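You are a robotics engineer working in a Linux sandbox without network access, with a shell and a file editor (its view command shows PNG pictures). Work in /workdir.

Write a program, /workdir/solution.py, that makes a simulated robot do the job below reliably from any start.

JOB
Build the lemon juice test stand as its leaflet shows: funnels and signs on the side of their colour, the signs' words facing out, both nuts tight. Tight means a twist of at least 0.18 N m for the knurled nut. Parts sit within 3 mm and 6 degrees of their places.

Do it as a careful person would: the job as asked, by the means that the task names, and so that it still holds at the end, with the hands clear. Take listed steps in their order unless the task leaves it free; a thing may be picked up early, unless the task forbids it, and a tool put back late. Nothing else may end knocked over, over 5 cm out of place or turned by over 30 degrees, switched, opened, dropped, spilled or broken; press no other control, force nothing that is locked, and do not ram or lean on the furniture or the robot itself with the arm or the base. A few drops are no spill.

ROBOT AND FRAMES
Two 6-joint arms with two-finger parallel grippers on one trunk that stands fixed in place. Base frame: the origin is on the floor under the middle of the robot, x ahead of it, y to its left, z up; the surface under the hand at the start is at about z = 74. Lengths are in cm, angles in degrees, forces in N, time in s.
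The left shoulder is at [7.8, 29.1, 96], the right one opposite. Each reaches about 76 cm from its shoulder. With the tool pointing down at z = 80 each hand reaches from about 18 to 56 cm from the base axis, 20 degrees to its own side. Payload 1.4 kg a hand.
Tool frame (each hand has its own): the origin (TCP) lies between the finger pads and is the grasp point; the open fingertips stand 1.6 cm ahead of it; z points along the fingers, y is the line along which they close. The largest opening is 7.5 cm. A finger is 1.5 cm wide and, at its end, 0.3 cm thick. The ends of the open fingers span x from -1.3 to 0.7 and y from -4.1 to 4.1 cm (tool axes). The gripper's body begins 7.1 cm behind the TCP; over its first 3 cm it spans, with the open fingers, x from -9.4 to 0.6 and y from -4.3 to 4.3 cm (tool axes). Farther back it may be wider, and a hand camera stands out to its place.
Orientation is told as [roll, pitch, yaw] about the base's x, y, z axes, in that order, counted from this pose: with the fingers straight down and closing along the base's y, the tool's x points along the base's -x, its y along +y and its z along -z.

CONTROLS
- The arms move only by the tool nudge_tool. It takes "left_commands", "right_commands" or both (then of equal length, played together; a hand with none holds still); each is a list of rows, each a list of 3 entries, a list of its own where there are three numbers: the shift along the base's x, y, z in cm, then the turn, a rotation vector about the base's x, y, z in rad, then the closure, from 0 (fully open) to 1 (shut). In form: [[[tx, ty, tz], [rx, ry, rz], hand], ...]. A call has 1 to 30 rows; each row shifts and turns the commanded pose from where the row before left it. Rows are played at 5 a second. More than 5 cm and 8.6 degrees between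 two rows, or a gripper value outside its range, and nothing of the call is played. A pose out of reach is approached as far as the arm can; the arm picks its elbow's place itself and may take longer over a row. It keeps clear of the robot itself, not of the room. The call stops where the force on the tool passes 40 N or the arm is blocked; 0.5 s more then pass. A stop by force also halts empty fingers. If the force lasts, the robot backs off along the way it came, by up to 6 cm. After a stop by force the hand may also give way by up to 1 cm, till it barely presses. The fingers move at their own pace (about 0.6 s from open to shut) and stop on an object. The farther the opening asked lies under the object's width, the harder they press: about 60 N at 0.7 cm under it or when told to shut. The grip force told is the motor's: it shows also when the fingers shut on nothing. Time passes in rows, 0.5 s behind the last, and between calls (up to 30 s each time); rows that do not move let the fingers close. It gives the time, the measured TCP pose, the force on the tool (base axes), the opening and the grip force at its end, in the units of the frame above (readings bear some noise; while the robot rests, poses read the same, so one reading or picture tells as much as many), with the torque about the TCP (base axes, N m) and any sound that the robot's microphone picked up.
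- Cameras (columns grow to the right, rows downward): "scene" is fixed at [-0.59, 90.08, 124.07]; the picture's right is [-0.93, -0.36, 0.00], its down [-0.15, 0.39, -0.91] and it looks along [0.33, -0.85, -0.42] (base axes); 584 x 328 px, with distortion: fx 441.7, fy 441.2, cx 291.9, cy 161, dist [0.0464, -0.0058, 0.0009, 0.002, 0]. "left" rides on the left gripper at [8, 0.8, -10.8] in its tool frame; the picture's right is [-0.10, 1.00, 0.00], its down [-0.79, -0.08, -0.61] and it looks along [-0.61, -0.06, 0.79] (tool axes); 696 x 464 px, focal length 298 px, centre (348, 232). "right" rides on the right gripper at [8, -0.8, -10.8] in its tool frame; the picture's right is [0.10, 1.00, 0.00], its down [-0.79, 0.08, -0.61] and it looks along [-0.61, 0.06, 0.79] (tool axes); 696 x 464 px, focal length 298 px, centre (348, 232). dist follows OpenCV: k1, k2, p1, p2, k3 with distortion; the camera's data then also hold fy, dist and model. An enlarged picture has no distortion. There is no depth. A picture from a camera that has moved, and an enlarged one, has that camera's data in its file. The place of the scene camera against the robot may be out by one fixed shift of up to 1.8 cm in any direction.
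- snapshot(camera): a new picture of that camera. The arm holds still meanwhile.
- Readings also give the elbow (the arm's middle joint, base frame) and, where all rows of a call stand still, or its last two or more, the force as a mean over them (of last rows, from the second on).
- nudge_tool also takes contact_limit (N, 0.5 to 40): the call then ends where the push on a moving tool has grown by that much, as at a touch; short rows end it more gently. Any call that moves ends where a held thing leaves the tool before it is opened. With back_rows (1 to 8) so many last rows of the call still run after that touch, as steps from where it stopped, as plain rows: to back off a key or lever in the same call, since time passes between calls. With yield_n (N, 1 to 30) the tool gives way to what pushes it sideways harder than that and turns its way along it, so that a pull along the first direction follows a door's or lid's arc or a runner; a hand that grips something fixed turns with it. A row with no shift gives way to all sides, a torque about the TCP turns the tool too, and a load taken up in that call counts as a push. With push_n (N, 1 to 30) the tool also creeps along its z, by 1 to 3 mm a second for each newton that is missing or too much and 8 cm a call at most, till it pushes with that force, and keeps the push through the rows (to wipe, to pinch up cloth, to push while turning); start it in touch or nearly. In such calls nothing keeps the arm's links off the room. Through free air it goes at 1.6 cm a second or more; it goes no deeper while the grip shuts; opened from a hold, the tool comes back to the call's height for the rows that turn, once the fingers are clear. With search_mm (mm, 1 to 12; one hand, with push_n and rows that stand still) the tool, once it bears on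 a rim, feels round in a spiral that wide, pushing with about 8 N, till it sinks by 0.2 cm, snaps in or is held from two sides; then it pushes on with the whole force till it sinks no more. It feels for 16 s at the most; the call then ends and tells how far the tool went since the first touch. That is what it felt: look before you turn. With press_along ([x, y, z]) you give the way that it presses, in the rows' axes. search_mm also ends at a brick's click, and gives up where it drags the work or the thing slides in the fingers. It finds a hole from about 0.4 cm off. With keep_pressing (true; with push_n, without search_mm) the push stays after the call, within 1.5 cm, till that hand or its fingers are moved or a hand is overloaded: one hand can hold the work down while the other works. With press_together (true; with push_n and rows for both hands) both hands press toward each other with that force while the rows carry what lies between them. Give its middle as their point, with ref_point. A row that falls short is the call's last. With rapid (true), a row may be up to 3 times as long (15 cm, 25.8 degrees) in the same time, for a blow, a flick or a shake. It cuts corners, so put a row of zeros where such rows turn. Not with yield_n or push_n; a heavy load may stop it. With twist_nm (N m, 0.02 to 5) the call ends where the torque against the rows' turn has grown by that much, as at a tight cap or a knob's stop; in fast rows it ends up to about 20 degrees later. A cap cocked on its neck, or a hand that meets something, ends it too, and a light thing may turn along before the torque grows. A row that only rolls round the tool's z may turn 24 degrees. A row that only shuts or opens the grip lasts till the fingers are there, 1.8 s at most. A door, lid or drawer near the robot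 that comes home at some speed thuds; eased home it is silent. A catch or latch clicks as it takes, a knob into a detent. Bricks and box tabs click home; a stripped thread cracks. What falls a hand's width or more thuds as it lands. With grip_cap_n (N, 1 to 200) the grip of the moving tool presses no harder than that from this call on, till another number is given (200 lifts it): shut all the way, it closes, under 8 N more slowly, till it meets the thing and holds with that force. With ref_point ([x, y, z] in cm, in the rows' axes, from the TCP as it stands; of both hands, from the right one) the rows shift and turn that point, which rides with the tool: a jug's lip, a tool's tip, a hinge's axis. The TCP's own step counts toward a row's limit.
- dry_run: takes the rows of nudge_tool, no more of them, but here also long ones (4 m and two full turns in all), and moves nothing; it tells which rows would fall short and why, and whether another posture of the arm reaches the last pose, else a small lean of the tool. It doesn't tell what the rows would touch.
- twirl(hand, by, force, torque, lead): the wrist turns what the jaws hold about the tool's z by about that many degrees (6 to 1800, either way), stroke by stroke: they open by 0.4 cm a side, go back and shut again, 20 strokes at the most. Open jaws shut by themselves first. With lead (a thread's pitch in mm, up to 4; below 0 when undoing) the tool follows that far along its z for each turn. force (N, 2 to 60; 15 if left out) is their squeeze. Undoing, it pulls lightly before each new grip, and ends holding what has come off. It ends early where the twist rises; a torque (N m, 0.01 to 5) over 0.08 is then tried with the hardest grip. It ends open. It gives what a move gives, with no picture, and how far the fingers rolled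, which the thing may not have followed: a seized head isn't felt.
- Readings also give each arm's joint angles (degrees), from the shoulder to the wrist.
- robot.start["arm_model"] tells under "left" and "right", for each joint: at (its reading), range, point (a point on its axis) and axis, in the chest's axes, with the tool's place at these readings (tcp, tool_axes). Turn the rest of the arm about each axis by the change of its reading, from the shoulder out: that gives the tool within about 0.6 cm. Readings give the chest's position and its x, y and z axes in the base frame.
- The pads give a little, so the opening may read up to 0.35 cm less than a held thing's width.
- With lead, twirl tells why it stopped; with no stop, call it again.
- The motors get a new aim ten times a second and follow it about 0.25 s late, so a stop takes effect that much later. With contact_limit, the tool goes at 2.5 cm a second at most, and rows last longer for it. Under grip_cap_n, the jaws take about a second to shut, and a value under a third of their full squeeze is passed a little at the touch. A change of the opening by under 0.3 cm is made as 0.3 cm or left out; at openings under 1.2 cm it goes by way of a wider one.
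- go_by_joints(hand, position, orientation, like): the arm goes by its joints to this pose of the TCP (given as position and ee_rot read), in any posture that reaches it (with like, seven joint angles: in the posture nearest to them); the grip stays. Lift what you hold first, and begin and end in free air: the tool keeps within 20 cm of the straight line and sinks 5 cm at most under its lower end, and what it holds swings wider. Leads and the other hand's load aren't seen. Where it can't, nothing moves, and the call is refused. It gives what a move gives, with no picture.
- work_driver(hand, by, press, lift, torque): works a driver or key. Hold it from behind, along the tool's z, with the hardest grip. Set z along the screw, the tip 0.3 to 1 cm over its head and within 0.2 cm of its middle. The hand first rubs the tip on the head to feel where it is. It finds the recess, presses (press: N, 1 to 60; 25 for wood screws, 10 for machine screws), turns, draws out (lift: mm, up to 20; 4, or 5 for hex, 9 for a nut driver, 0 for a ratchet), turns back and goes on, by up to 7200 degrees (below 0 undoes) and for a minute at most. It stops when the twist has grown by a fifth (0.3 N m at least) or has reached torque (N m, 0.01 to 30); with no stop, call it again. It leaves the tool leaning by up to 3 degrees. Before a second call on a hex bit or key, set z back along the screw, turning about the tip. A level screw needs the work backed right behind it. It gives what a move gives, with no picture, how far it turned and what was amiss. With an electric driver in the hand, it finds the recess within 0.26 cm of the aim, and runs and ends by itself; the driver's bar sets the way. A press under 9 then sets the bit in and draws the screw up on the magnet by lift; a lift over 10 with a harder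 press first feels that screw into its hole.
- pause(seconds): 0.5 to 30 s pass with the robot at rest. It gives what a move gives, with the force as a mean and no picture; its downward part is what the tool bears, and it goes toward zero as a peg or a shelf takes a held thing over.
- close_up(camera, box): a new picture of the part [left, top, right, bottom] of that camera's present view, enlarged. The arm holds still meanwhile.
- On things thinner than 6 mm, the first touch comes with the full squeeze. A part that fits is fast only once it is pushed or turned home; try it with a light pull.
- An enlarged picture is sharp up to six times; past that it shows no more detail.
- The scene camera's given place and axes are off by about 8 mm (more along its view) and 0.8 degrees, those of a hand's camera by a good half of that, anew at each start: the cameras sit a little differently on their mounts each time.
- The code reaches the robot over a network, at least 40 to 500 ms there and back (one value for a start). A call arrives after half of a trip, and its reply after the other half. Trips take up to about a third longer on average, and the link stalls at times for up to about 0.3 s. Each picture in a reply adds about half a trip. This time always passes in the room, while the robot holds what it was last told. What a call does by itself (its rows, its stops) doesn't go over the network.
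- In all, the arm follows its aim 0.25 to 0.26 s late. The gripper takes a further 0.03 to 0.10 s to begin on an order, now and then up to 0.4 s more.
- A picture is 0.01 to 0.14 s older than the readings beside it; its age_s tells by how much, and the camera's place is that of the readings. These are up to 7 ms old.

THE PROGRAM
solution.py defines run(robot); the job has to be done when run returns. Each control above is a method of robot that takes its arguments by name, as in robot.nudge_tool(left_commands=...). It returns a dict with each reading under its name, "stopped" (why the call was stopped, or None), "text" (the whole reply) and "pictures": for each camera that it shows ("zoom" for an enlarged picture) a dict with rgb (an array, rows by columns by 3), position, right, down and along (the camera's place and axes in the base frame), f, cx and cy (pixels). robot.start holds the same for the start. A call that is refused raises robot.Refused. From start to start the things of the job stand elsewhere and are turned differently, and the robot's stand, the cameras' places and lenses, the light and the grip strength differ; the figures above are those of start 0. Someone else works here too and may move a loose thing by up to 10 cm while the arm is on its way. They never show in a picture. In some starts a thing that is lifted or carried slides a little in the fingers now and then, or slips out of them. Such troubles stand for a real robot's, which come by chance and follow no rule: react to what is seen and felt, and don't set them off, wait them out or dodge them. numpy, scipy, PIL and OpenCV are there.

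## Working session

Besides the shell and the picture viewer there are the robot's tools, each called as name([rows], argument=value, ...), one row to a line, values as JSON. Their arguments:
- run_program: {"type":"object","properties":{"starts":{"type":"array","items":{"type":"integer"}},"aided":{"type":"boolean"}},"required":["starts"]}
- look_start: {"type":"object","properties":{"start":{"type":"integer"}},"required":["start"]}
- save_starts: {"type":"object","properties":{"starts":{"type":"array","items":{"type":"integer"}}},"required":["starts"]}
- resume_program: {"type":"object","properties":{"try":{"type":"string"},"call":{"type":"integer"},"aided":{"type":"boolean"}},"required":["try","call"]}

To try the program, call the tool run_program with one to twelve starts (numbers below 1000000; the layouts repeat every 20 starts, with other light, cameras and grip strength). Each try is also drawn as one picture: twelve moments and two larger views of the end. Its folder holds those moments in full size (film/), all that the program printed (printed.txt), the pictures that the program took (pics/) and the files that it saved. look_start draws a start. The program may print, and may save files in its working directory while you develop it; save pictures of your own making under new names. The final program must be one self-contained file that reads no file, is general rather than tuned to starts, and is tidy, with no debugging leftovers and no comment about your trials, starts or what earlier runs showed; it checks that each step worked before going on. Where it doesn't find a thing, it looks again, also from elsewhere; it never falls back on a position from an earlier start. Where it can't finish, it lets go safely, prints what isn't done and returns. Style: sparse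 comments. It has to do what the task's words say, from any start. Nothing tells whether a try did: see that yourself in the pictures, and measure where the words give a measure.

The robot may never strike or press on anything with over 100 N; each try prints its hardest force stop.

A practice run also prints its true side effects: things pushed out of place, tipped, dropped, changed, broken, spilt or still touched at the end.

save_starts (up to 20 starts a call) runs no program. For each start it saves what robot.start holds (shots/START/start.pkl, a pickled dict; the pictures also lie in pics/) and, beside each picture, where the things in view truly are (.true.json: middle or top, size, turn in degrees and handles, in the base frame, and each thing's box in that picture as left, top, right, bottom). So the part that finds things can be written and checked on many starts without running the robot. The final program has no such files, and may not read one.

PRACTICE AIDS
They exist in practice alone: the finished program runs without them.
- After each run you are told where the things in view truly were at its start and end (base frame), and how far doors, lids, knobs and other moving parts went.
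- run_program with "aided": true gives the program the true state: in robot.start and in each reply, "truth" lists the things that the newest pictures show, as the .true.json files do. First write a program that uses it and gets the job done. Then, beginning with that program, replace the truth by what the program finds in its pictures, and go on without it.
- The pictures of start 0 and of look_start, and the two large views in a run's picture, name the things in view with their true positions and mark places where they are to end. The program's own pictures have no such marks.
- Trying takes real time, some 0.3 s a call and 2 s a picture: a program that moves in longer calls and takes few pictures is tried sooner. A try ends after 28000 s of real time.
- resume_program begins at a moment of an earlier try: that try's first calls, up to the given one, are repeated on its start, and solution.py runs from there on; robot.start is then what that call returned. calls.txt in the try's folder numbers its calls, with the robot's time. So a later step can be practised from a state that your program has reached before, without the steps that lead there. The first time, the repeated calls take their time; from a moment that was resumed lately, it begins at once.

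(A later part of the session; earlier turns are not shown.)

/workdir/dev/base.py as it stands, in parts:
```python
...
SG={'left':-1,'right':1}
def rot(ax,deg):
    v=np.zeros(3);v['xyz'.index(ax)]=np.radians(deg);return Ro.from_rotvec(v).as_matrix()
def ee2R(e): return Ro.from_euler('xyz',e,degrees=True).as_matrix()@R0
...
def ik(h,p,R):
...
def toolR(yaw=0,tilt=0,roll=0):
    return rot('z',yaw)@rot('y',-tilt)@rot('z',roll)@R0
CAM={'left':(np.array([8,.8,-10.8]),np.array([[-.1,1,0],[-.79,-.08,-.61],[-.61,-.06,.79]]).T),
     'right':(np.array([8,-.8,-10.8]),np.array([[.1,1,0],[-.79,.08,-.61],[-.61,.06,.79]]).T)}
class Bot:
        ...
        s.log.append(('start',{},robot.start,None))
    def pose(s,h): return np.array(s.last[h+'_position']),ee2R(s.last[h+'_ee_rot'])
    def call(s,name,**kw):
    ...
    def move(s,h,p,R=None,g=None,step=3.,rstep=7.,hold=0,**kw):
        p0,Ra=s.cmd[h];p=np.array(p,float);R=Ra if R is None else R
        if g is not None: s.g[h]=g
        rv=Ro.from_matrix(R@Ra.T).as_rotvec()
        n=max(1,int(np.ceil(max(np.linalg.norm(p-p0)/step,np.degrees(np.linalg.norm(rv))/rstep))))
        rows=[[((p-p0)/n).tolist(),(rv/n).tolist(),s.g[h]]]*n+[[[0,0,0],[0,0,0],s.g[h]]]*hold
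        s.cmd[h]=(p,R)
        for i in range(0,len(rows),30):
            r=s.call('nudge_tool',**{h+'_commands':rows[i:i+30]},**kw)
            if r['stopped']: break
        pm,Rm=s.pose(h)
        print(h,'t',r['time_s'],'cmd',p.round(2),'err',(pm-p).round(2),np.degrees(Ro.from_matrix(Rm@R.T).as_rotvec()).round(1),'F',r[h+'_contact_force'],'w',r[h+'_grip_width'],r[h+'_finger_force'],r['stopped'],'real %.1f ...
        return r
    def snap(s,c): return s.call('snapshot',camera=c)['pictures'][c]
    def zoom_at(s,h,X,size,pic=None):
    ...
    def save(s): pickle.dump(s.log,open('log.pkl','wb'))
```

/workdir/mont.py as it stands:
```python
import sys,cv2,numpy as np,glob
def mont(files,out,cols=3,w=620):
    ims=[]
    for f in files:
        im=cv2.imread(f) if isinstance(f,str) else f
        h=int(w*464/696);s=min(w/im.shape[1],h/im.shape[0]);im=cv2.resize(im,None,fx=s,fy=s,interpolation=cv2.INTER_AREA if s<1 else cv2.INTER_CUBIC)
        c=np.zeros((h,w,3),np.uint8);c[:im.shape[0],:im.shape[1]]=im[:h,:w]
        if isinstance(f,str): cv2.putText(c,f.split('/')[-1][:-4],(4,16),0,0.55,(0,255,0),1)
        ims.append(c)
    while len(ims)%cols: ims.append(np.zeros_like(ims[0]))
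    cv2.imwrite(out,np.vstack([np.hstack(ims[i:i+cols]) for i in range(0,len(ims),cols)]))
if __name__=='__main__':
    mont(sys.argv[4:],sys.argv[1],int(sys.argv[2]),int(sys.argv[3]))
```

View /workdir/v/a.png

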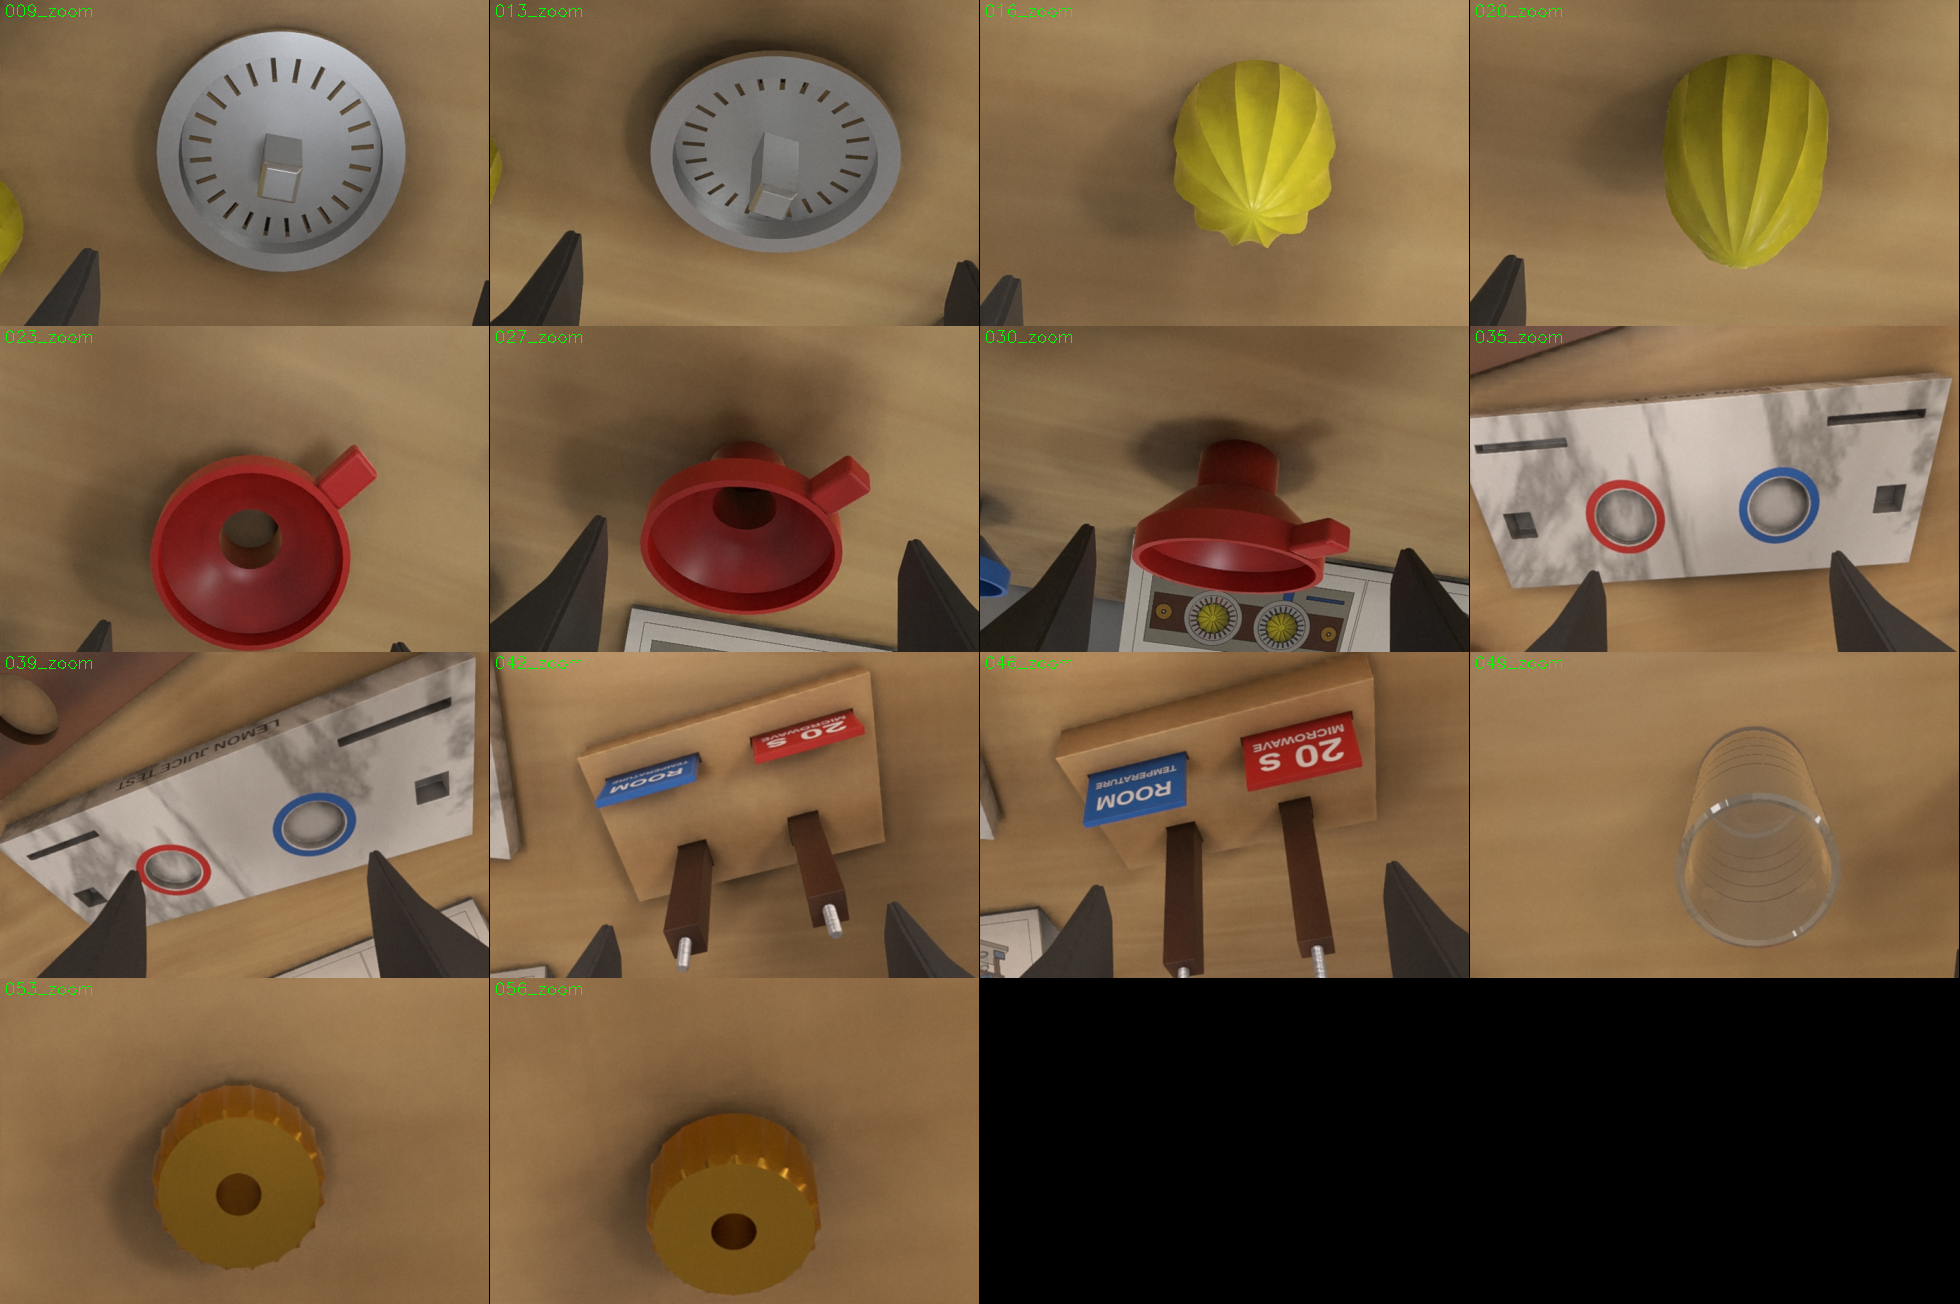

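```bash
cd /workdir; cat > dev/an.py <<'E'
import sys,json,glob
sys.path.insert(0,'/workdir');sys.path.insert(0,'/workdir/dev')
from base import *
from mont import mont
np.set_printoptions(precision=2,suppress=True,linewidth=200)
def load(f):
    f=f.replace('.png','');j=json.load(open(f+'.json'));j['rgb']=cv2.imread(f+'.png')[:,:,::-1].copy()
    for k in('position','right','down','along'): j[k]=np.array(j[k])
    return j
def camR(p): return np.array([p['right'],p['down'],p['along']]).T
def proj(p,X):
    v=(np.asarray(X,float)-p['position'])@camR(p)
    return v[...,:2]/v[...,2:]*p['f']+[p['cx'],p['cy']]
def ray(p,u):
    u=np.asarray(u,float);d=np.concatenate([(u-[p['cx'],p['cy']])/p['f'],np.ones(u.shape[:-1]+(1,))],-1)
    return d@camR(p).T
def onz(p,u,z):
    d=ray(p,u);return p['position']+d*((z-p['position'][2])/d[...,2:])
def rect(p,c,yaw,sx,sy,S,grid=True):
    a=np.arange(-sx/2,sx/2,1/S);b=np.arange(sy/2,-sy/2,-1/S)
    A,B=np.meshgrid(a,b);X=np.stack([A,B,0*A],-1)@rot('z',yaw).T+c
    u=proj(p,X).astype(np.float32)-0.5
    im=cv2.remap(p['rgb'][:,:,::-1].copy(),u[...,0],u[...,1],cv2.INTER_CUBIC)
    if grid:
      for i in range(-int(sx/2),int(sx/2)+1):
        x=int(round((i+sx/2)*S));cv2.line(im,(x,0),(x,12),(0,255,0));cv2.putText(im,str(i),(x-5,25),0,.4,(0,255,0))
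      for i in range(-int(sy/2),int(sy/2)+1):
        y=int(round((sy/2-i)*S));cv2.line(im,(0,y),(12,y),(0,255,0));cv2.putText(im,str(i),(14,y+4),0,.4,(0,255,0))
    return im
E
python3 -c "
from dev.an import *
p=load('runs/004_start0/pics/035_zoom');q=load('runs/004_start0/pics/034_left')
cv2.imwrite('v/a.png',np.vstack([cv2.resize(x['rgb'][:,:,::-1],None,fx=2,fy=2,interpolation=cv2.INTER_CUBIC) for x in (p,q)]))
"
```

```text
(no output)
```

View /workdir/v/a.png

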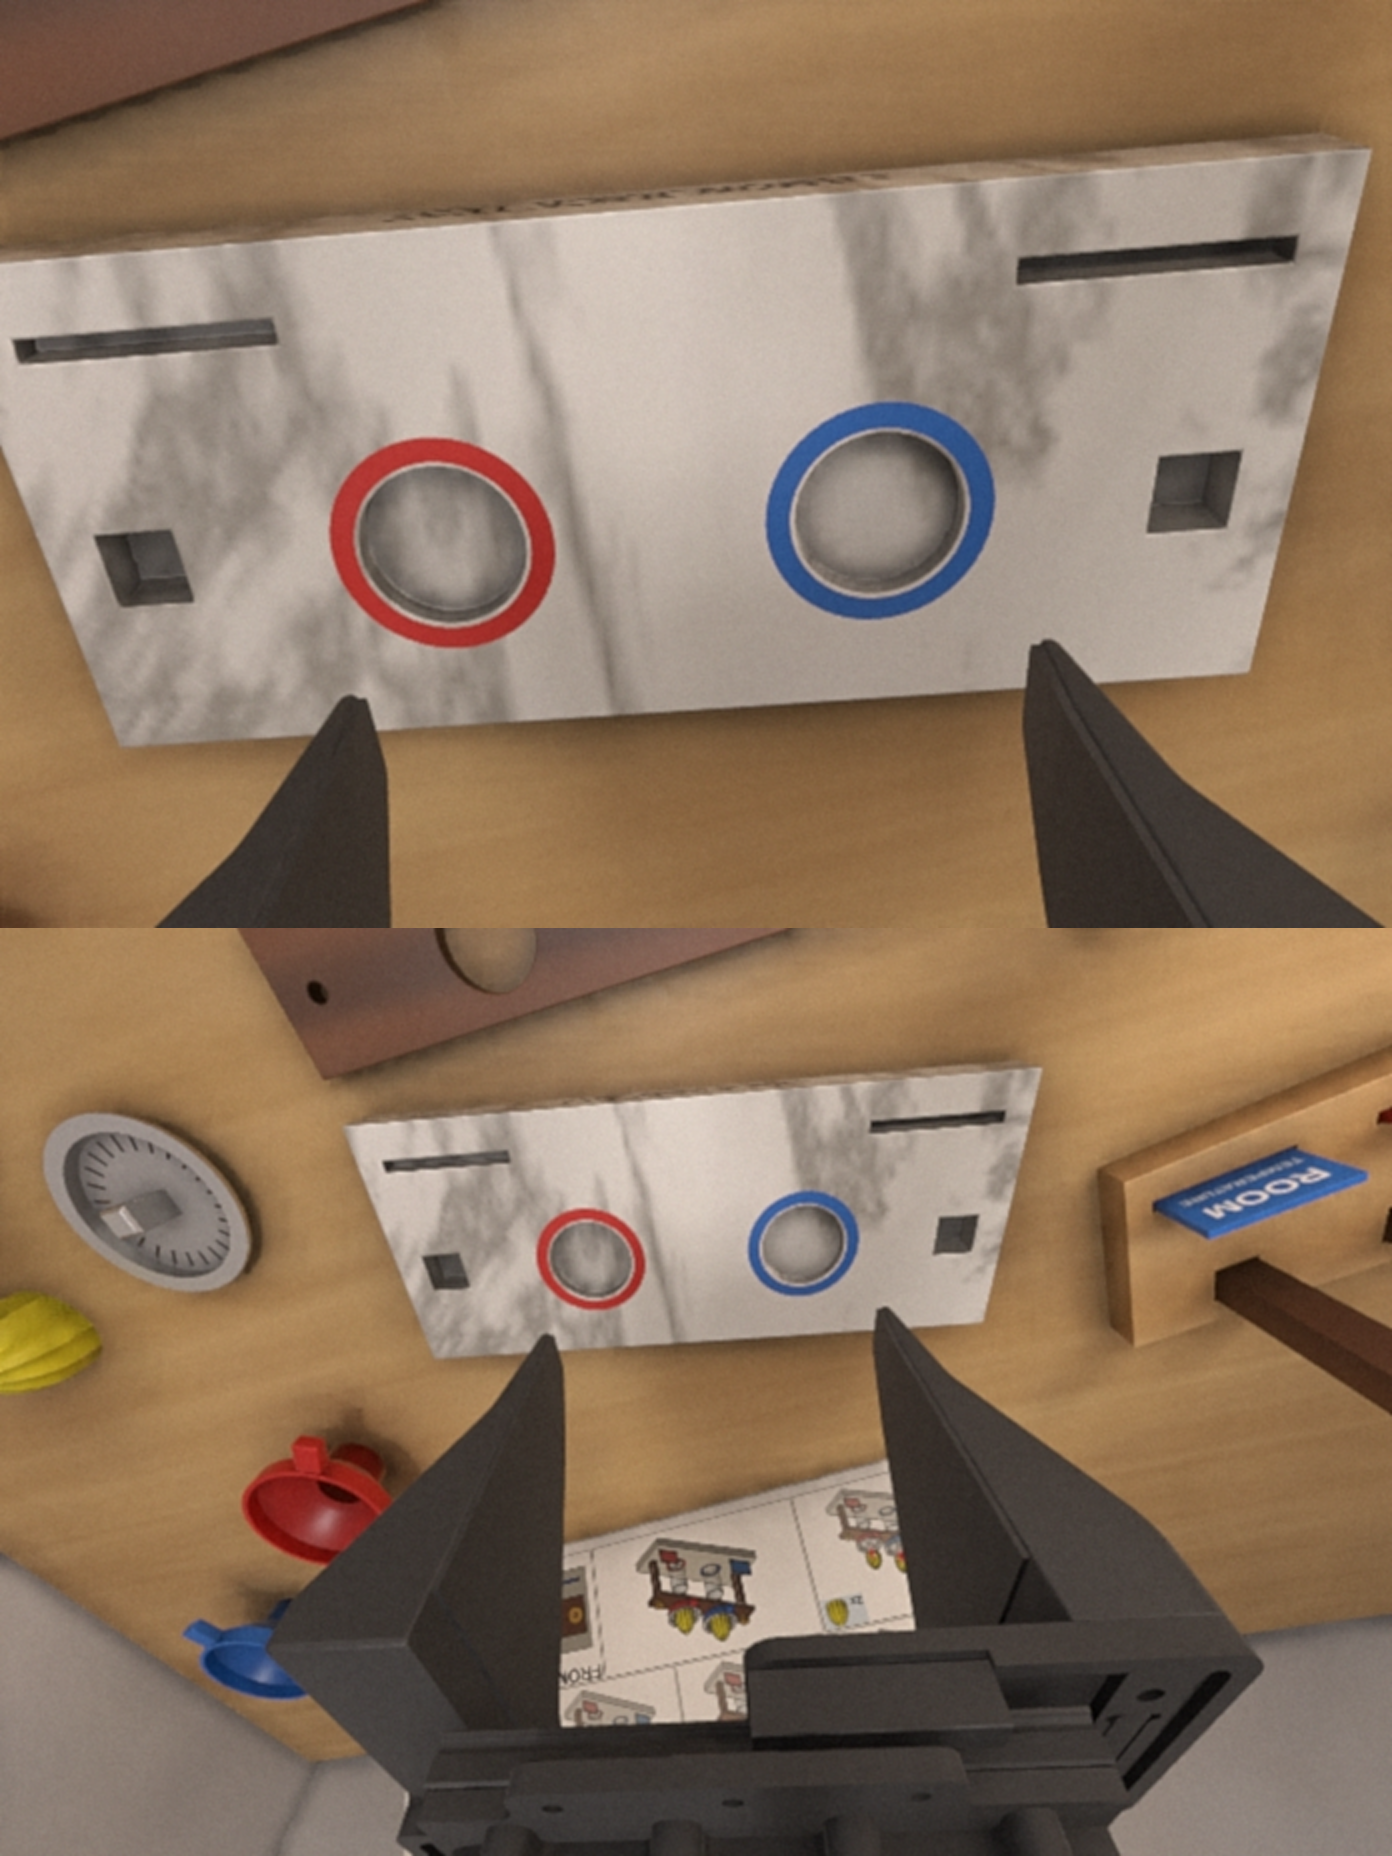

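```bash
cd /workdir; cat >> dev/an.py <<'E'
from scipy.optimize import least_squares
from scipy.ndimage import map_coordinates, gaussian_filter
def seg(a,b,n=12,m=0.1):
    a=np.array(a,float);b=np.array(b,float);t=np.linspace(m,1-m,n)[:,None];P=a+(b-a)*t
    return np.stack([P,P+(b-a)*1e-3],1)
def box(cx,cy,z,hx,hy,n=(12,12)):
    C=[(cx-hx,cy-hy,z),(cx+hx,cy-hy,z),(cx+hx,cy+hy,z),(cx-hx,cy+hy,z)]
    return np.concatenate([seg(C[i],C[(i+1)%4],n[i%2]) for i in range(4)])
def circ(cx,cy,z,r,n=40,a0=0,a1=360):
    a=np.radians(np.linspace(a0,a1,n,endpoint=False));f=lambda a:np.stack([cx+r*np.cos(a),cy+r*np.sin(a),z+0*a],-1)
    return np.stack([f(a),f(a+1e-3)],1)
def T(x,P): return P@Ro.from_rotvec(x[3:6]).as_matrix().T+x[:3]
def find(p,X,w):
    U=proj(p,X);u=U[:,0];t=U[:,1]-u;t/=np.linalg.norm(t,axis=1)[:,None];n=np.stack([t[:,1],-t[:,0]],1)
    if 'g' not in p: p['g']=gaussian_filter(np.sqrt(p['rgb'].astype(float))*16,(.7,.7,0))
    s=np.arange(-w-1,w+1.01,.5)
    pr=0
    for k in(-1.5,0,1.5):
        S=u[:,None]+n[:,None]*s[None,:,None]+t[:,None]*k-.5
        pr=pr+np.stack([map_coordinates(p['g'][...,c],[S[...,1],S[...,0]],order=1,mode='nearest') for c in range(3)],-1)/3
    g=np.linalg.norm(pr[:,2:]-pr[:,:-2],axis=-1);s=s[1:-1]
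    i=np.argmax((g*np.exp(-.5*(s/w)**2))[:,1:-1],1)+1;r=np.arange(len(u))
    a,b,c=g[r,i-1],g[r,i],g[r,i+1];d=s[i]+.5*np.clip(.5*(a-c)/np.minimum(a-2*b+c,-1e-6),-1,1)
    ok=(b>4)&(u[:,0]>3)&(u[:,1]>3)&(u[:,0]<p['rgb'].shape[1]-3)&(u[:,1]<p['rgb'].shape[0]-3)
    return u+n*d[:,None],n,ok
def fitm(pics,model,x0,ws=(8,5,3,2,2),prior=None):
    x=np.array(x0,float)
    for w in ws:
        E=[find(p,X,w) for p,X in zip(pics,model(x))]
        def res(x):
            r=[(((proj(p,X[:,0])-e)*n).sum(1)*ok) for p,X,(e,n,ok) in zip(pics,model(x),E)]
            if prior is not None: r.append(prior(x))
            return np.concatenate(r)
        x=least_squares(res,x,loss='cauchy',f_scale=w/5).x
    return x,np.median(np.abs(res(x)))
def draw(p,X,s=2):
    im=cv2.resize(p['rgb'][:,:,::-1],None,fx=s,fy=s,interpolation=cv2.INTER_CUBIC)
    for u in proj(p,X[:,0] if X.ndim==3 else X): cv2.circle(im,(int(u[0]*s),int(u[1]*s)),1,(0,255,0),-1)
    return im
E
cat > dev/g1.py <<'E'
from an import *
p=load('runs/004_start0/pics/035_zoom');q=load('runs/004_start0/pics/034_left')
uv=np.array([(1041,1068-928),(345,1127-928),(437,1358-928),(984,1322-928)])/2
P=np.array([(-14.8,-6,0),(14.8,-6,0),(14.8,6,0),(-14.8,6,0)])
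x0=np.r_[44,4,76.2,0,0,np.radians(-101)]
x=least_squares(lambda x:(proj(q,T(x,P))-uv).ravel(),x0).x
print(x[:3],Ro.from_rotvec(x[3:]).as_euler('xyz',degrees=True))
def loc(u):
    R=Ro.from_rotvec(x[3:6]).as_matrix();o=(p['position']-x[:3])@R;d=ray(p,np.array(u)/2)@R
    return o-d*o[2]/d[2]
for u in [(1018,257),(1298,236),(1295,262),(1158,456),(1242,451),(1228,526),(766,520),(996,500),(790,515),(796,515)]: print(u,loc(u))
def slab(g):
    return np.concatenate([box(0,0,0,14.8,6,(50,20))]+[np.concatenate([box(s*g[0],g[1],0,g[2],g[3],(14,2)),box(s*g[4],g[5],0,g[6],g[6],(5,5)),circ(s*g[7],g[8],0,g[9]),circ(s*g[7],g[8],0,g[10])]) for s in(1,-1)])
g=[10.5,-4.3,2.9,.25,12.4,1,.95,5.2,1,2.65,2.05]
y,e=fitm([p,q],lambda x:[T(x,slab(x[6:]))]*2,np.r_[x,g],(5,4,3,2,2,1.5))
print(y[:3],Ro.from_rotvec(y[3:6]).as_euler('xyz',degrees=True),y[6:].round(3).tolist(),e)
cv2.imwrite('v/a.png',draw(p,T(y,slab(y[6:]))))
E
python3 dev/g1.py
```

```text
[44.14  3.02 76.78] [   2.68   -1.44 -101.42]
(1018, 257) [-7.96 -4.49  0.  ]
(1298, 236) [-13.72  -4.45   0.  ]
(1295, 262) [-13.77  -3.94   0.  ]
(1158, 456) [-11.56   0.05   0.  ]
(1242, 451) [-13.46   0.08   0.  ]
(1228, 526) [-13.49   1.9    0.  ]
(766, 520) [-2.54  0.91  0.  ]
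(996, 500) [-7.94  0.83  0.  ]
(790, 515) [-3.11  0.83  0.  ]
(796, 515) [-3.25  0.84  0.  ]
[44.09  3.03 76.91] [   2.45   -1.78 -101.59] [10.554, -4.202, 3.11, 0.26, 12.505, 0.999, 0.939, 5.21, 1.02, 2.672, 2.133] 0.1524329459265476
```

View /workdir/v/a.png

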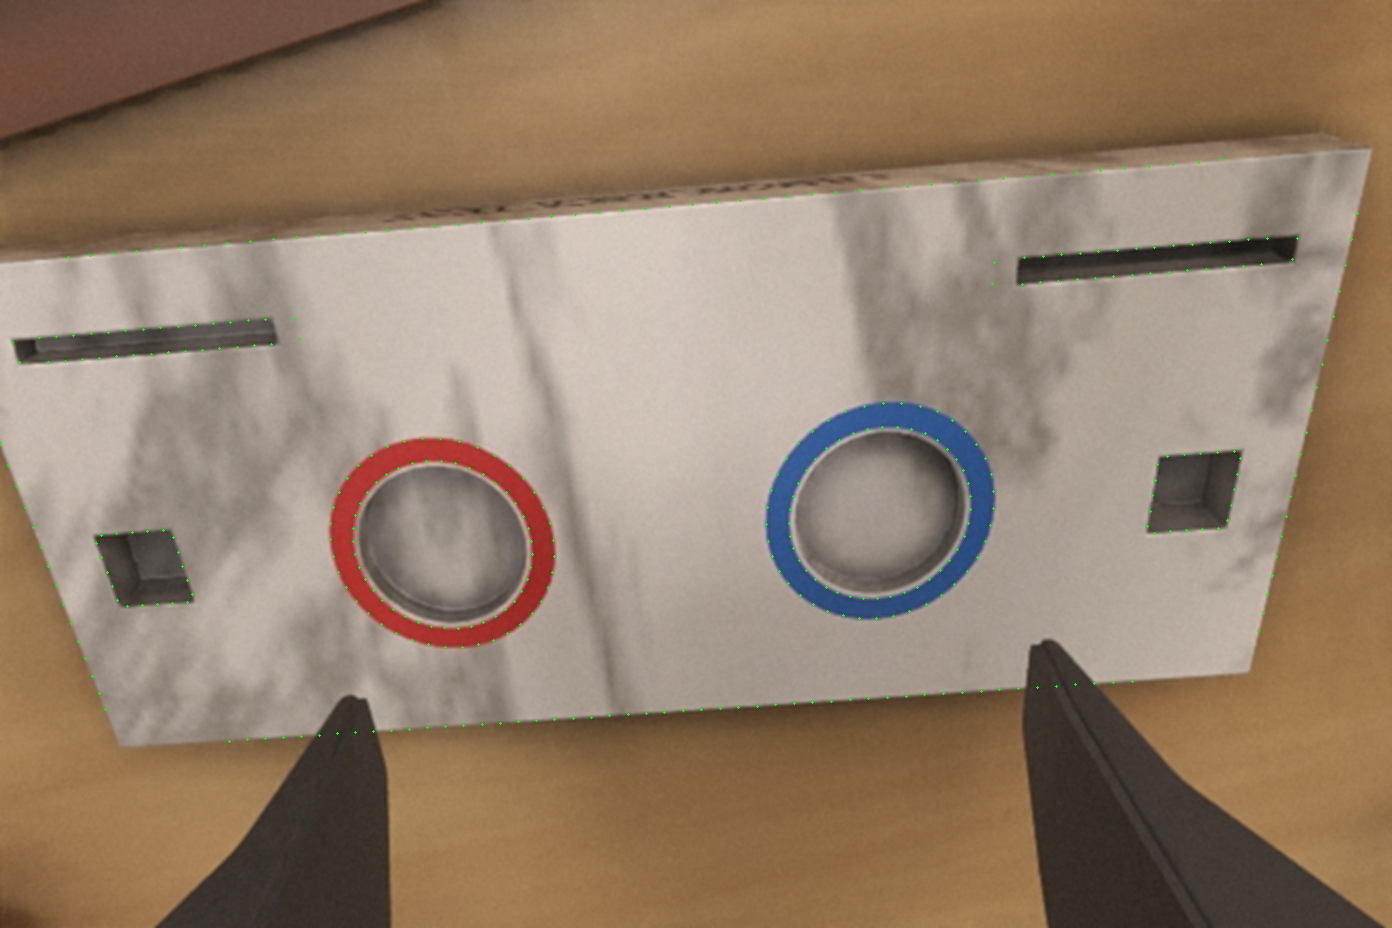

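```bash
cd /workdir; cat > dev/e2.py <<'E'
def run(robot):
    b=Bot(robot)
    rng=np.random.default_rng(1)
    S=[t for t in robot.start['truth'] if t['name']=='marble slab'][0] if isinstance(robot.start['truth'],list) else None
    print(type(robot.start['truth']),S)
    X=np.array(S['centre'])+[0,0,1.1]
    try:
        for h in SG:
            o='left' if h=='right' else 'right'
            b.move(o,[25,-35*SG[o],100],toolR())
            n=0
            while n<36:
                yaw=rng.uniform(-60,60)+SG[h]*30;tilt=rng.uniform(-5,30);side=rng.uniform(-20,20)
                R=rot('z',yaw)@rot('x',side)@toolR(0,tilt)
                up=rng.uniform(5,20);d=CAM[h][1]@[0,-np.sin(np.radians(up)),np.cos(np.radians(up))]
                p=X+np.r_[rng.uniform(-4,4,2),0]-R@(CAM[h][0]+rng.uniform(27,38)*d)
                q=ik(h,p,R)
                if q is None or abs(q[4])>82 or abs(q[6])>105 or q[3]<25 or p[2]<88 or p[1]>14 or p[0]>50: continue
                n+=1
                b.move(h,p,R,hold=2);b.snap(h)
                if n%6==0:
                    for dv in ([.3,0,0],[0,.3,0],[-.6,0,0],[0,-.6,0]):
                        p=p+dv;b.move(h,p,R,hold=2);b.snap(h)
            b.move(h,[30,-10*SG[h],100],toolR())
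    finally: b.save()
E
cat dev/base.py dev/e2.py > solution.py
```

```text
(no output)
```

run_program(starts=[0,14], aided=true)

```text
start 0: the program ran to its end; ended at 305 s after 244 calls; force stops 0; side effects: none; picture: runs/005_start0/film.png
truly, at the start (base frame, cm): marble slab middle [44.0, 4.0, 75.1], turned -101.0 degrees; funnel bridge middle [30.9, 4.5, 74.6], turned -90.0 degrees; square post middle [52.0, 36.6, 81.4], turned -79.0 degrees; test glass middle [27.8, 44.2, 77.8], turned -43.0 degrees; blue sign middle [47.8, 27.7, 77.7], turned -79.0 degrees; blue funnel middle [66.7, -37.2, 76.7], turned -74.0 degrees; pip sieve middle [36.3, -21.1, 75.6], turned 177.0 degrees; reamer cone middle [21.5, 0.7, 76.7], turned 163.0 degrees; square post middle [53.3, 29.5, 81.4], turned -79.0 degrees; test glass middle [27.2, 35.1, 77.8], turned 159.0 degrees; red sign middle [46.1, 36.3, 77.7], turned -79.0 degrees; red funnel middle [53.4, -21.8, 76.7], turned -118.0 degrees; pip sieve middle [30.1, -34.3, 75.6], turned -23.0 degrees; reamer cone middle [40.6, -33.1, 76.7], turned -130.0 degrees; knurled nut middle [35.6, 23.3, 74.8], turned -103.0 degrees; knurled nut middle [23.8, 7.9, 74.8], turned 1.0 degrees
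truly, at the end (base frame, cm): marble slab middle [44.0, 4.0, 75.1], turned -101.0 degrees; funnel bridge middle [30.9, 4.5, 74.6], turned -90.0 degrees; square post middle [52.0, 36.6, 81.4], turned -79.0 degrees; test glass middle [27.8, 44.2, 77.8], turned -43.0 degrees; blue sign middle [47.8, 27.7, 77.7], turned -79.0 degrees; blue funnel middle [66.7, -37.2, 76.7], turned -74.0 degrees; pip sieve middle [36.3, -21.1, 75.6], turned 177.0 degrees; reamer cone middle [21.5, 0.7, 76.7], turned 163.0 degrees; square post middle [53.3, 29.5, 81.4], turned -79.0 degrees; test glass middle [27.2, 35.1, 77.8], turned 159.0 degrees; red sign middle [46.1, 36.3, 77.7], turned -79.0 degrees; red funnel middle [53.4, -21.8, 76.7], turned -118.0 degrees; pip sieve middle [30.1, -34.3, 75.6], turned -23.0 degrees; reamer cone middle [40.6, -33.1, 76.7], turned -130.0 degrees; knurled nut middle [35.6, 23.3, 74.8], turned -103.0 degrees; knurled nut middle [23.8, 7.9, 74.8], turned 1.0 degrees

right t 253.4 cmd [42.38 -9.43 92.66] err [ 0.27 -0.15  0.37] [ 0.1 -1.6 -1.2] F [-5.2, -1.4, -1.0] w 7.5 0.1 None real 0.8 []
right t 257.2 cmd [32.18  6.02 89.02] err [-0.01 -0.01  0.67] [1.1 0.5 0.6] F [-4.3, -9.1, -1.6] w 7.5 0.1 None real 0.9 []
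right t 260.8 cmd [43.91 -7.82 88.75] err [ 0.11 -0.3   0.63] [-0.6 -1.2 -1. ] F [-8.4, -2.3, -1.4] w 7.5 0.1 None real 0.9 []
right t 264.5 cmd [27.16  2.59 90.44] err [ 0.15 -0.15 -0.53] [-0.4  0.3  1.1] F [-0.9, -2.9, -2.6] w 7.5 0.0 None real 0.8 []
right t 267.9 cmd [40.09  0.81 91.77] err [0.04 0.09 0.72] [ 0.7 -1.7 -0.6] F [-7.4, -6.0, -2.7] w 7.5 0.1 None real 0.8 []
right t 269.6 cmd [40.39  0.81 91.77] err [0.02 0.1  0.72] [ 0.6 -1.7 -0.5] F [-7.1, -7.5, -3.0] w 7.5 0.0 None real 0.4 []
right t 271.2 cmd [40.39  1.11 91.77] err [ 0.15 -0.06  0.7 ] [ 0.5 -1.6 -0.5] F [-6.8, -7.7, -2.6] w 7.5 0.0 None real 0.4 []
right t 272.9 cmd [39.79  1.11 91.77] err [ 0.55 -0.02  0.58] [ 0.3 -1.4 -0.4] F [3.0, 2.3, 1.5] w 7.5 0.1 None real 0.4 []
right t 274.5 cmd [39.79  0.51 91.77] err [-0.04 -0.34 -0.78] [-1.7  0.5 -0.5] F [4.6, 5.3, 2.6] w 7.5 0.0 None real 0.4 []
right t 277.9 cmd [31.87  7.58 90.51] err [ 0.33 -0.17 -1.39] [-1.5  1.7  0.6] F [2.4, 3.4, -1.5] w 7.5 0.0 None real 0.7 []
right t 280.1 cmd [33.7   1.38 88.31] err [-0.31  0.15 -1.17] [-1.4  1.7 -0.4] F [3.4, 6.4, 0.0] w 7.5 0.0 None real 0.5 []
right t 283.4 cmd [33.5   4.1  90.01] err [ 0.11 -0.06 -0.61] [-1.4 -0.7  1.4] F [0.5, 0.8, -0.7] w 7.5 0.0 None real 0.8 []
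right t 286.8 cmd [35.54 -2.04 88.96] err [-0.16 -0.03 -1.17] [-0.9  2.1 -1.1] F [5.0, 6.7, 0.2] w 7.5 0.0 None real 0.7 []
right t 290.1 cmd [32.4   6.64 89.24] err [ 0.46 -0.68  0.3 ] [-1.2 -0.6  0.2] F [-0.6, -1.8, 1.2] w 7.5 0.1 None real 0.7 []
right t 294.5 cmd [43.93 -4.43 89.44] err [-0.02  0.13  0.37] [ 0.3 -1.4 -0.7] F [-7.6, -2.8, -1.1] w 7.5 0.1 None real 1.1 []
right t 296.2 cmd [44.23 -4.43 89.44] err [-0.08  0.19  0.32] [ 0.2 -1.4 -0.5] F [-7.1, -3.4, -1.7] w 7.5 0.1 None real 0.3 []
right t 297.8 cmd [44.23 -4.13 89.44] err [ 0.01 -0.02  0.43] [ 0.3 -1.5 -0.5] F [-8.1, -3.8, -1.3] w 7.5 0.0 None real 0.4 []
right t 299.5 cmd [43.63 -4.13 89.44] err [0.58 0.04 0.46] [ 0.3 -1.5 -0.4] F [1.3, 0.8, 2.0] w 7.5 0.0 None real 0.4 []
right t 301.1 cmd [43.63 -4.73 89.44] err [ 0.2   0.25 -0.07] [-0.2 -0.6 -0.5] F [2.4, 2.6, 1.8] w 7.5 0.0 None real 0.3 []
right t 304.8 cmd [ 30. -10. 100.] err [ 0.92  0.47 -0.74] [ 0.8 -0.1  2.2] F [5.3, 2.6, 2.7] w 7.5 0.1 None real 0.9 []

start 14: the program ran to its end; ended at 270 s after 244 calls; force stops 0; side effects: none; picture: runs/005_start14/film.png
truly, at the start (base frame, cm): marble slab middle [41.5, -2.4, 75.1], turned -91.0 degrees; funnel bridge middle [30.5, -3.7, 74.6], turned -90.0 degrees; square post middle [51.6, 30.0, 81.4], turned -99.0 degrees; test glass middle [26.0, 15.2, 77.8], turned -179.0 degrees; blue sign middle [44.6, 23.1, 77.7], turned -99.0 degrees; blue funnel middle [61.3, -40.5, 76.7], turned 179.0 degrees; pip sieve middle [34.5, -25.9, 75.6], turned -113.0 degrees; reamer cone middle [54.2, -5.6, 76.7], turned 87.0 degrees; square post middle [50.5, 22.9, 81.4], turned -99.0 degrees; test glass middle [29.4, 34.8, 77.8], turned -97.0 degrees; red sign middle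 [46.1, 31.8, 77.7], turned -99.0 degrees; red funnel middle [50.6, -26.9, 76.7], turned 89.0 degrees; pip sieve middle [33.4, -46.8, 75.6], turned 117.0 degrees; reamer cone middle [22.9, -10.4, 76.7], turned -73.0 degrees; knurled nut middle [29.5, 22.9, 74.8], turned -105.0 degrees; knurled nut middle [44.5, 44.1, 74.8], turned -76.0 degrees
truly, at the end (base frame, cm): marble slab middle [41.5, -2.4, 75.1], turned -91.0 degrees; funnel bridge middle [30.5, -3.7, 74.6], turned -90.0 degrees; square post middle [51.6, 30.0, 81.4], turned -99.0 degrees; test glass middle [26.0, 15.2, 77.8], turned -179.0 degrees; blue sign middle [44.6, 23.1, 77.7], turned -99.0 degrees; blue funnel middle [61.3, -40.5, 76.7], turned 179.0 degrees; pip sieve middle [34.5, -25.9, 75.6], turned -113.0 degrees; reamer cone middle [54.2, -5.6, 76.7], turned 87.0 degrees; square post middle [50.5, 22.9, 81.4], turned -99.0 degrees; test glass middle [29.4, 34.8, 77.8], turned -97.0 degrees; red sign middle [46.1, 31.8, 77.7], turned -99.0 degrees; red funnel middle [50.6, -26.9, 76.7], turned 89.0 degrees; pip sieve middle [33.4, -46.8, 75.6], turned 117.0 degrees; reamer cone middle [22.9, -10.4, 76.7], turned -73.0 degrees; knurled nut middle [29.5, 22.9, 74.8], turned -105.0 degrees; knurled nut middle [44.5, 44.1, 74.8], turned -76.0 degrees
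 30.84 -15.15  89.12] err [0.01 0.12 0.23] [0.6 0.9 0.7] F [4.7, 0.4, 1.5] w 7.49 0.0 None real 0.5 []
right t 233.7 cmd [35.93 -7.64 90.84] err [-0.24  0.13  0.21] [ 2.  -0.1 -0.9] F [-4.5, -5.4, -2.3] w 7.49 0.0 None real 0.7 []
right t 235.3 cmd [36.76 -4.85 93.81] err [ 0.39 -0.21  0.45] [ 0.1 -2.   0.6] F [-3.8, -3.9, -1.9] w 7.49 0.1 None real 0.4 []
right t 237.4 cmd [ 37.44 -12.5   89.16] err [-0.04 -0.38 -0.55] [-2.1  0.6  0.1] F [4.7, 3.3, -0.1] w 7.49 0.1 None real 0.6 []
right t 239.1 cmd [36.8  -9.5  91.91] err [-0.18  0.35 -0.3 ] [ 1.4  0.1 -0.4] F [-1.6, -1.0, -1.1] w 7.49 0.0 None real 0.4 []
right t 240.6 cmd [37.1  -9.5  91.91] err [-0.37  0.24 -0.21] [ 1.1  0.  -0.3] F [-3.9, -2.6, -3.1] w 7.49 0.1 None real 0.4 []
right t 242.1 cmd [37.1  -9.2  91.91] err [-0.34  0.11 -0.07] [ 1.3 -0.1 -0.3] F [-4.5, -3.6, -2.2] w 7.49 0.0 None real 0.4 []
right t 243.5 cmd [36.5  -9.2  91.91] err [ 0.17  0.31 -0.05] [ 1.2 -0.3  0.1] F [0.2, -0.3, 0.4] w 7.49 0.0 None real 0.4 []
right t 245.0 cmd [36.5  -9.8  91.91] err [ 0.25  0.73 -0.03] [ 1.2 -0.3 -0.1] F [3.3, 2.8, 0.3] w 7.49 0.0 None real 0.3 []
right t 246.9 cmd [ 30.66 -12.35  94.73] err [0.66 0.78 0.27] [ 1.1 -0.3  0.9] F [3.6, 2.1, 1.1] w 7.49 0.1 None real 0.4 []
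right t 249.7 cmd [17.98 -9.22 88.6 ] err [-0.2  -0.07  0.05] [-1.   1.1  0.9] F [2.8, 2.1, 1.2] w 7.49 0.0 None real 0.7 []
right t 253.2 cmd [35.81 -8.66 94.48] err [-0.19  0.09  0.25] [ 0.8 -1.5 -0.6] F [-5.1, -4.0, -1.9] w 7.49 0.1 None real 0.8 []
right t 255.1 cmd [ 31.89 -12.97  96.  ] err [-0.34  0.16 -0.14] [-0.3  1.2  1.3] F [1.6, 2.7, 2.0] w 7.49 0.1 None real 0.6 []
right t 257.4 cmd [ 37.16 -12.12  89.92] err [-0.04 -0.13  0.69] [-0.6 -0.6 -1.2] F [0.4, 0.8, 2.2] w 7.49 0.1 None real 0.5 []
right t 261.8 cmd [21.12  0.94 90.49] err [-0.11  0.08  0.06] [0.8 0.5 0.6] F [0.8, -3.5, -0.9] w 7.49 0.0 None real 1.0 []
right t 263.3 cmd [21.42  0.94 90.49] err [-0.31  0.06  0.06] [0.8 0.5 0.3] F [-1.1, -4.6, -1.6] w 7.49 0.1 None real 0.3 []
right t 264.8 cmd [21.42  1.24 90.49] err [-0.27 -0.    0.06] [0.8 0.5 0.4] F [-0.9, -5.5, -1.4] w 7.49 0.0 None real 0.3 []
right t 266.3 cmd [20.82  1.24 90.49] err [-0.07  0.08  0.08] [0.8 0.6 0.5] F [0.4, -3.4, -0.9] w 7.49 0.2 None real 0.3 []
right t 267.8 cmd [20.82  0.64 90.49] err [-0.05  0.66  0.09] [0.8 0.5 0.4] F [0.4, 1.7, -0.2] w 7.49 0.1 None real 0.3 []
right t 269.8 cmd [ 30. -10. 100.] err [0.96 0.41 0.15] [ 0.4 -4.2 -2.2] F [-4.7, -2.5, -3.0] w 7.49 0.1 None real 0.5 []
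```

```bash
cd /workdir; ls runs; du -sh runs; df -h /workdir
```

```text
002_start1
003_start11
004_start0
005_start0
005_start14
399M	runs
Filesystem      Size  Used Avail Use% Mounted on
/dev/vda        252G  1.8G   80G   3% /
```

```bash
cd /workdir; cat > dev/g2.py <<'E'
from an import *
def slab():
    g=[10.8,-4.2,2.86,.26,12.5,1,.945,5.2,1,2.675,2.13]
    return np.concatenate([box(0,0,0,14.8,6,(40,16))]+[np.concatenate([box(s*g[0],g[1],0,g[2],g[3],(10,1)),box(s*g[4],g[5],0,g[6],g[6],(3,3)),circ(s*g[7],g[8],0,g[9],30),circ(s*g[7],g[8],0,g[10],24)]) for s in(1,-1)])
M=slab()
def slabpose(p,x0):
    im=p['rgb'].astype(float);s=im.sum(-1)+30
    red=(im[...,0]-1.9*im[...,1])/s>.03;blue=(im[...,2]-1.5*im[...,0])/s>.02
    from scipy.ndimage import distance_transform_edt as edt
    D=[edt(~red),edt(~blue)];C=[circ(5.2,1,0,2.4,24)[:,0],circ(-5.2,1,0,2.4,24)[:,0]]
    def res(d):
        x=x0+np.r_[d[:3],0,0,d[3]];r=[]
        for Di,Ci in zip(D,C):
            u=proj(p,T(x,Ci))-.5;r.append(map_coordinates(Di,[u[:,1],u[:,0]],order=1,mode='nearest'))
        return np.r_[np.concatenate(r),d[:3]*.5,d[3]*30]
    best=min((least_squares(res,[a,b,0,0],loss='cauchy',f_scale=3,x_scale=[1,1,1,.1]) for a in(-1.5,1.5) for b in (-1.5,1.5)),key=lambda r:r.cost).x
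    x,e=fitm([p],lambda x:[T(x,M)],x0+np.r_[best[:3],0,0,best[3]],(10,8,6,4,3,2,1.5))
    return x,e
if __name__=='__main__':
  for run in sys.argv[1:]:
    L=pickle.load(open(run+'/log.pkl','rb'))
    S=[t for t in L[0][2]['truth'] if t['name']=='marble slab'][0]
    x0=np.r_[np.array(S['centre'])+[0,0,1.1],0,0,np.radians(S['yaw'])]
    out=[]
    for i,(n,kw,r,cmd) in enumerate(L):
        if n=='snapshot':
            h=kw['camera'];p=r['pictures'][h];x,e=slabpose(p,x0);m=L[i-1][2]
            out.append(dict(h=h,x=x,e=e,x0=x0,cmd=cmd[h],q=m[h+'_joint angles'],p=m[h+'_position'],ee=m[h+'_ee_rot'],cp=p['position'],cR=camR(p),F=m[h+'_contact_force'],Tq=m[h+'_torque']))
    pickle.dump(out,open(run+'/fit.pkl','wb'))
    print(np.array([o['e'] for o in out]))
    print(list(L[2][2].keys()),list(L[3][2].keys()))
E
time python3 dev/g2.py runs/005_start0 runs/005_start14; python3 -c "
from dev.an import *
for run in ('runs/005_start0','runs/005_start14'):
  O=pickle.load(open(run+'/fit.pkl','rb'))
  for h in SG:
    D=[]
    pq=None
    for o in [o for o in O if o['h']==h]:
      q=ik(h,np.array(o['p']),ee2R(o['ee']));qc=ik(h,*o['cmd'])
      if q is None: q=np.array(o['q'])
      if pq is not None: D.append(np.r_[q-qc,q-pq])
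      pq=q
    D=np.array(D);print(run,h)
    for j in(0,1,3,4,5,6):
      a=D[D[:,7+j]>2,j];b=D[D[:,7+j]<-2,j];print('  ',j,'up %.2f %.2f down %.2f %.2f'%(a.mean(),a.std(),b.mean(),b.std()))
"
```

```text
[0.13 0.15 0.22 0.14 0.2  0.13 0.14 0.15 0.14 0.13 0.17 0.17 0.18 0.17 0.15 0.23 0.23 0.23 0.24 0.25 0.2  0.14 0.17 0.13 0.14 0.25 0.22 0.25 0.21 0.27 0.17 0.15 0.2  0.19 0.19 0.17 0.17 0.15 0.16
 0.16 0.19 0.16 0.22 0.21 0.16 0.16 0.19 0.2  0.19 0.2  0.25 0.19 0.22 0.16 0.17 0.17 0.18 0.17 0.19 0.17 0.12 0.15 0.11 0.14 0.14 0.09 0.08 0.1  0.1  0.1  0.09 0.13 0.15 0.15 0.12 0.16 0.18 0.15
 0.15 0.18 0.24 0.13 0.17 0.21 0.16 0.15 0.17 0.17 0.17 0.17 0.13 0.09 0.13 0.14 0.1  0.18 0.18 0.17 0.17 0.17 0.11 0.14 0.12 0.11 0.18 0.11 0.11 0.11 0.11 0.13 0.13 0.11 0.11 0.12 0.13 0.12 0.11
 0.11 0.11 0.13]
['stopped', 'text', 'time_s', 'left_position', 'left_ee_rot', 'left_contact_force', 'left_mean force', 'left_torque', 'left_grip_width', 'left_finger_force', 'left_joint angles', 'left_elbow', 'right_position', 'right_ee_rot', 'right_contact_force', 'right_mean force', 'right_torque', 'right_grip_width', 'right_finger_force', 'right_joint angles', 'right_elbow', "left joints allow a turn about the tool's z of", 'chest position', 'chest axes', 'truth', 'pictures'] ['stopped', 'text', 'taken', 'truth', 'pictures']
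[0.1  0.11 0.11 0.07 0.14 0.09 0.09 0.09 0.08 0.09 0.11 0.08 0.12 0.13 0.12 0.12 0.12 0.12 0.13 0.12 0.13 0.13 0.12 0.11 0.12 0.1  0.1  0.12 0.12 0.11 0.09 0.09 0.12 0.1  0.12 0.1  0.11 0.1  0.11
 0.1  0.1  0.09 0.1  0.13 0.11 0.11 0.11 0.11 0.12 0.11 0.14 0.11 0.13 0.1  0.1  0.1  0.1  0.11 0.12 0.1  0.1  0.08 0.12 0.13 0.1  0.1  0.08 0.1  0.1  0.1  0.08 0.1  0.12 0.11 0.08 0.08 0.08 0.09
 0.09 0.09 0.08 0.13 0.09 0.13 0.12 0.11 0.11 0.11 0.12 0.12 0.09 0.08 0.14 0.09 0.09 0.11 0.12 0.11 0.11 0.13 0.1  0.1  0.19 0.1  0.11 0.08 0.07 0.09 0.08 0.08 0.11 0.13 0.08 0.1  0.1  0.12 0.13
 0.12 0.12 0.12]
['stopped', 'text', 'time_s', 'left_position', 'left_ee_rot', 'left_contact_force', 'left_mean force', 'left_torque', 'left_grip_width', 'left_finger_force', 'left_joint angles', 'left_elbow', 'right_position', 'right_ee_rot', 'right_contact_force', 'right_mean force', 'right_torque', 'right_grip_width', 'right_finger_force', 'right_joint angles', 'right_elbow', "left joints allow a turn about the tool's z of", 'chest position', 'chest axes', 'truth', 'pictures'] ['stopped', 'text', 'taken', 'truth', 'pictures']
runs/005_start0 left
   0 up -0.47 0.16 down 0.23 0.21
   1 up -1.42 0.26 down 0.98 0.75
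   3 up -0.17 0.54 down 1.83 0.35
   4 up -1.35 0.77 down 0.64 0.66
   5 up -1.06 0.35 down 1.16 0.18
   6 up -0.86 0.21 down 0.93 0.20
runs/005_start0 right
   0 up -0.42 0.25 down 0.26 0.22
   1 up -1.37 0.34 down 1.37 1.22
   3 up -0.69 0.81 down 0.85 0.65
   4 up -0.95 0.43 down 0.59 0.94
   5 up -0.78 0.16 down 0.94 0.20
   6 up -1.13 0.21 down 0.96 0.14
runs/005_start14 left
   0 up -0.32 0.23 down 0.17 0.15
   1 up -1.36 0.30 down 0.66 1.13
   3 up -0.29 0.69 down 1.52 0.43
   4 up -1.16 0.51 down 0.48 0.93
   5 up -1.01 0.14 down 0.85 0.15
   6 up -0.91 0.19 down 0.81 0.17
runs/005_start14 right
   0 up -0.13 0.17 down 0.46 0.20
   1 up -1.29 0.31 down 1.18 0.39
   3 up -0.91 0.64 down 1.07 0.50
   4 up -1.14 0.36 down 1.19 0.76
   5 up -1.03 0.15 down 1.24 0.57
   6 up -0.70 0.10 down 0.97 0.19
real	0m25.988s
user	0m25.268s
sys	0m0.835s
```

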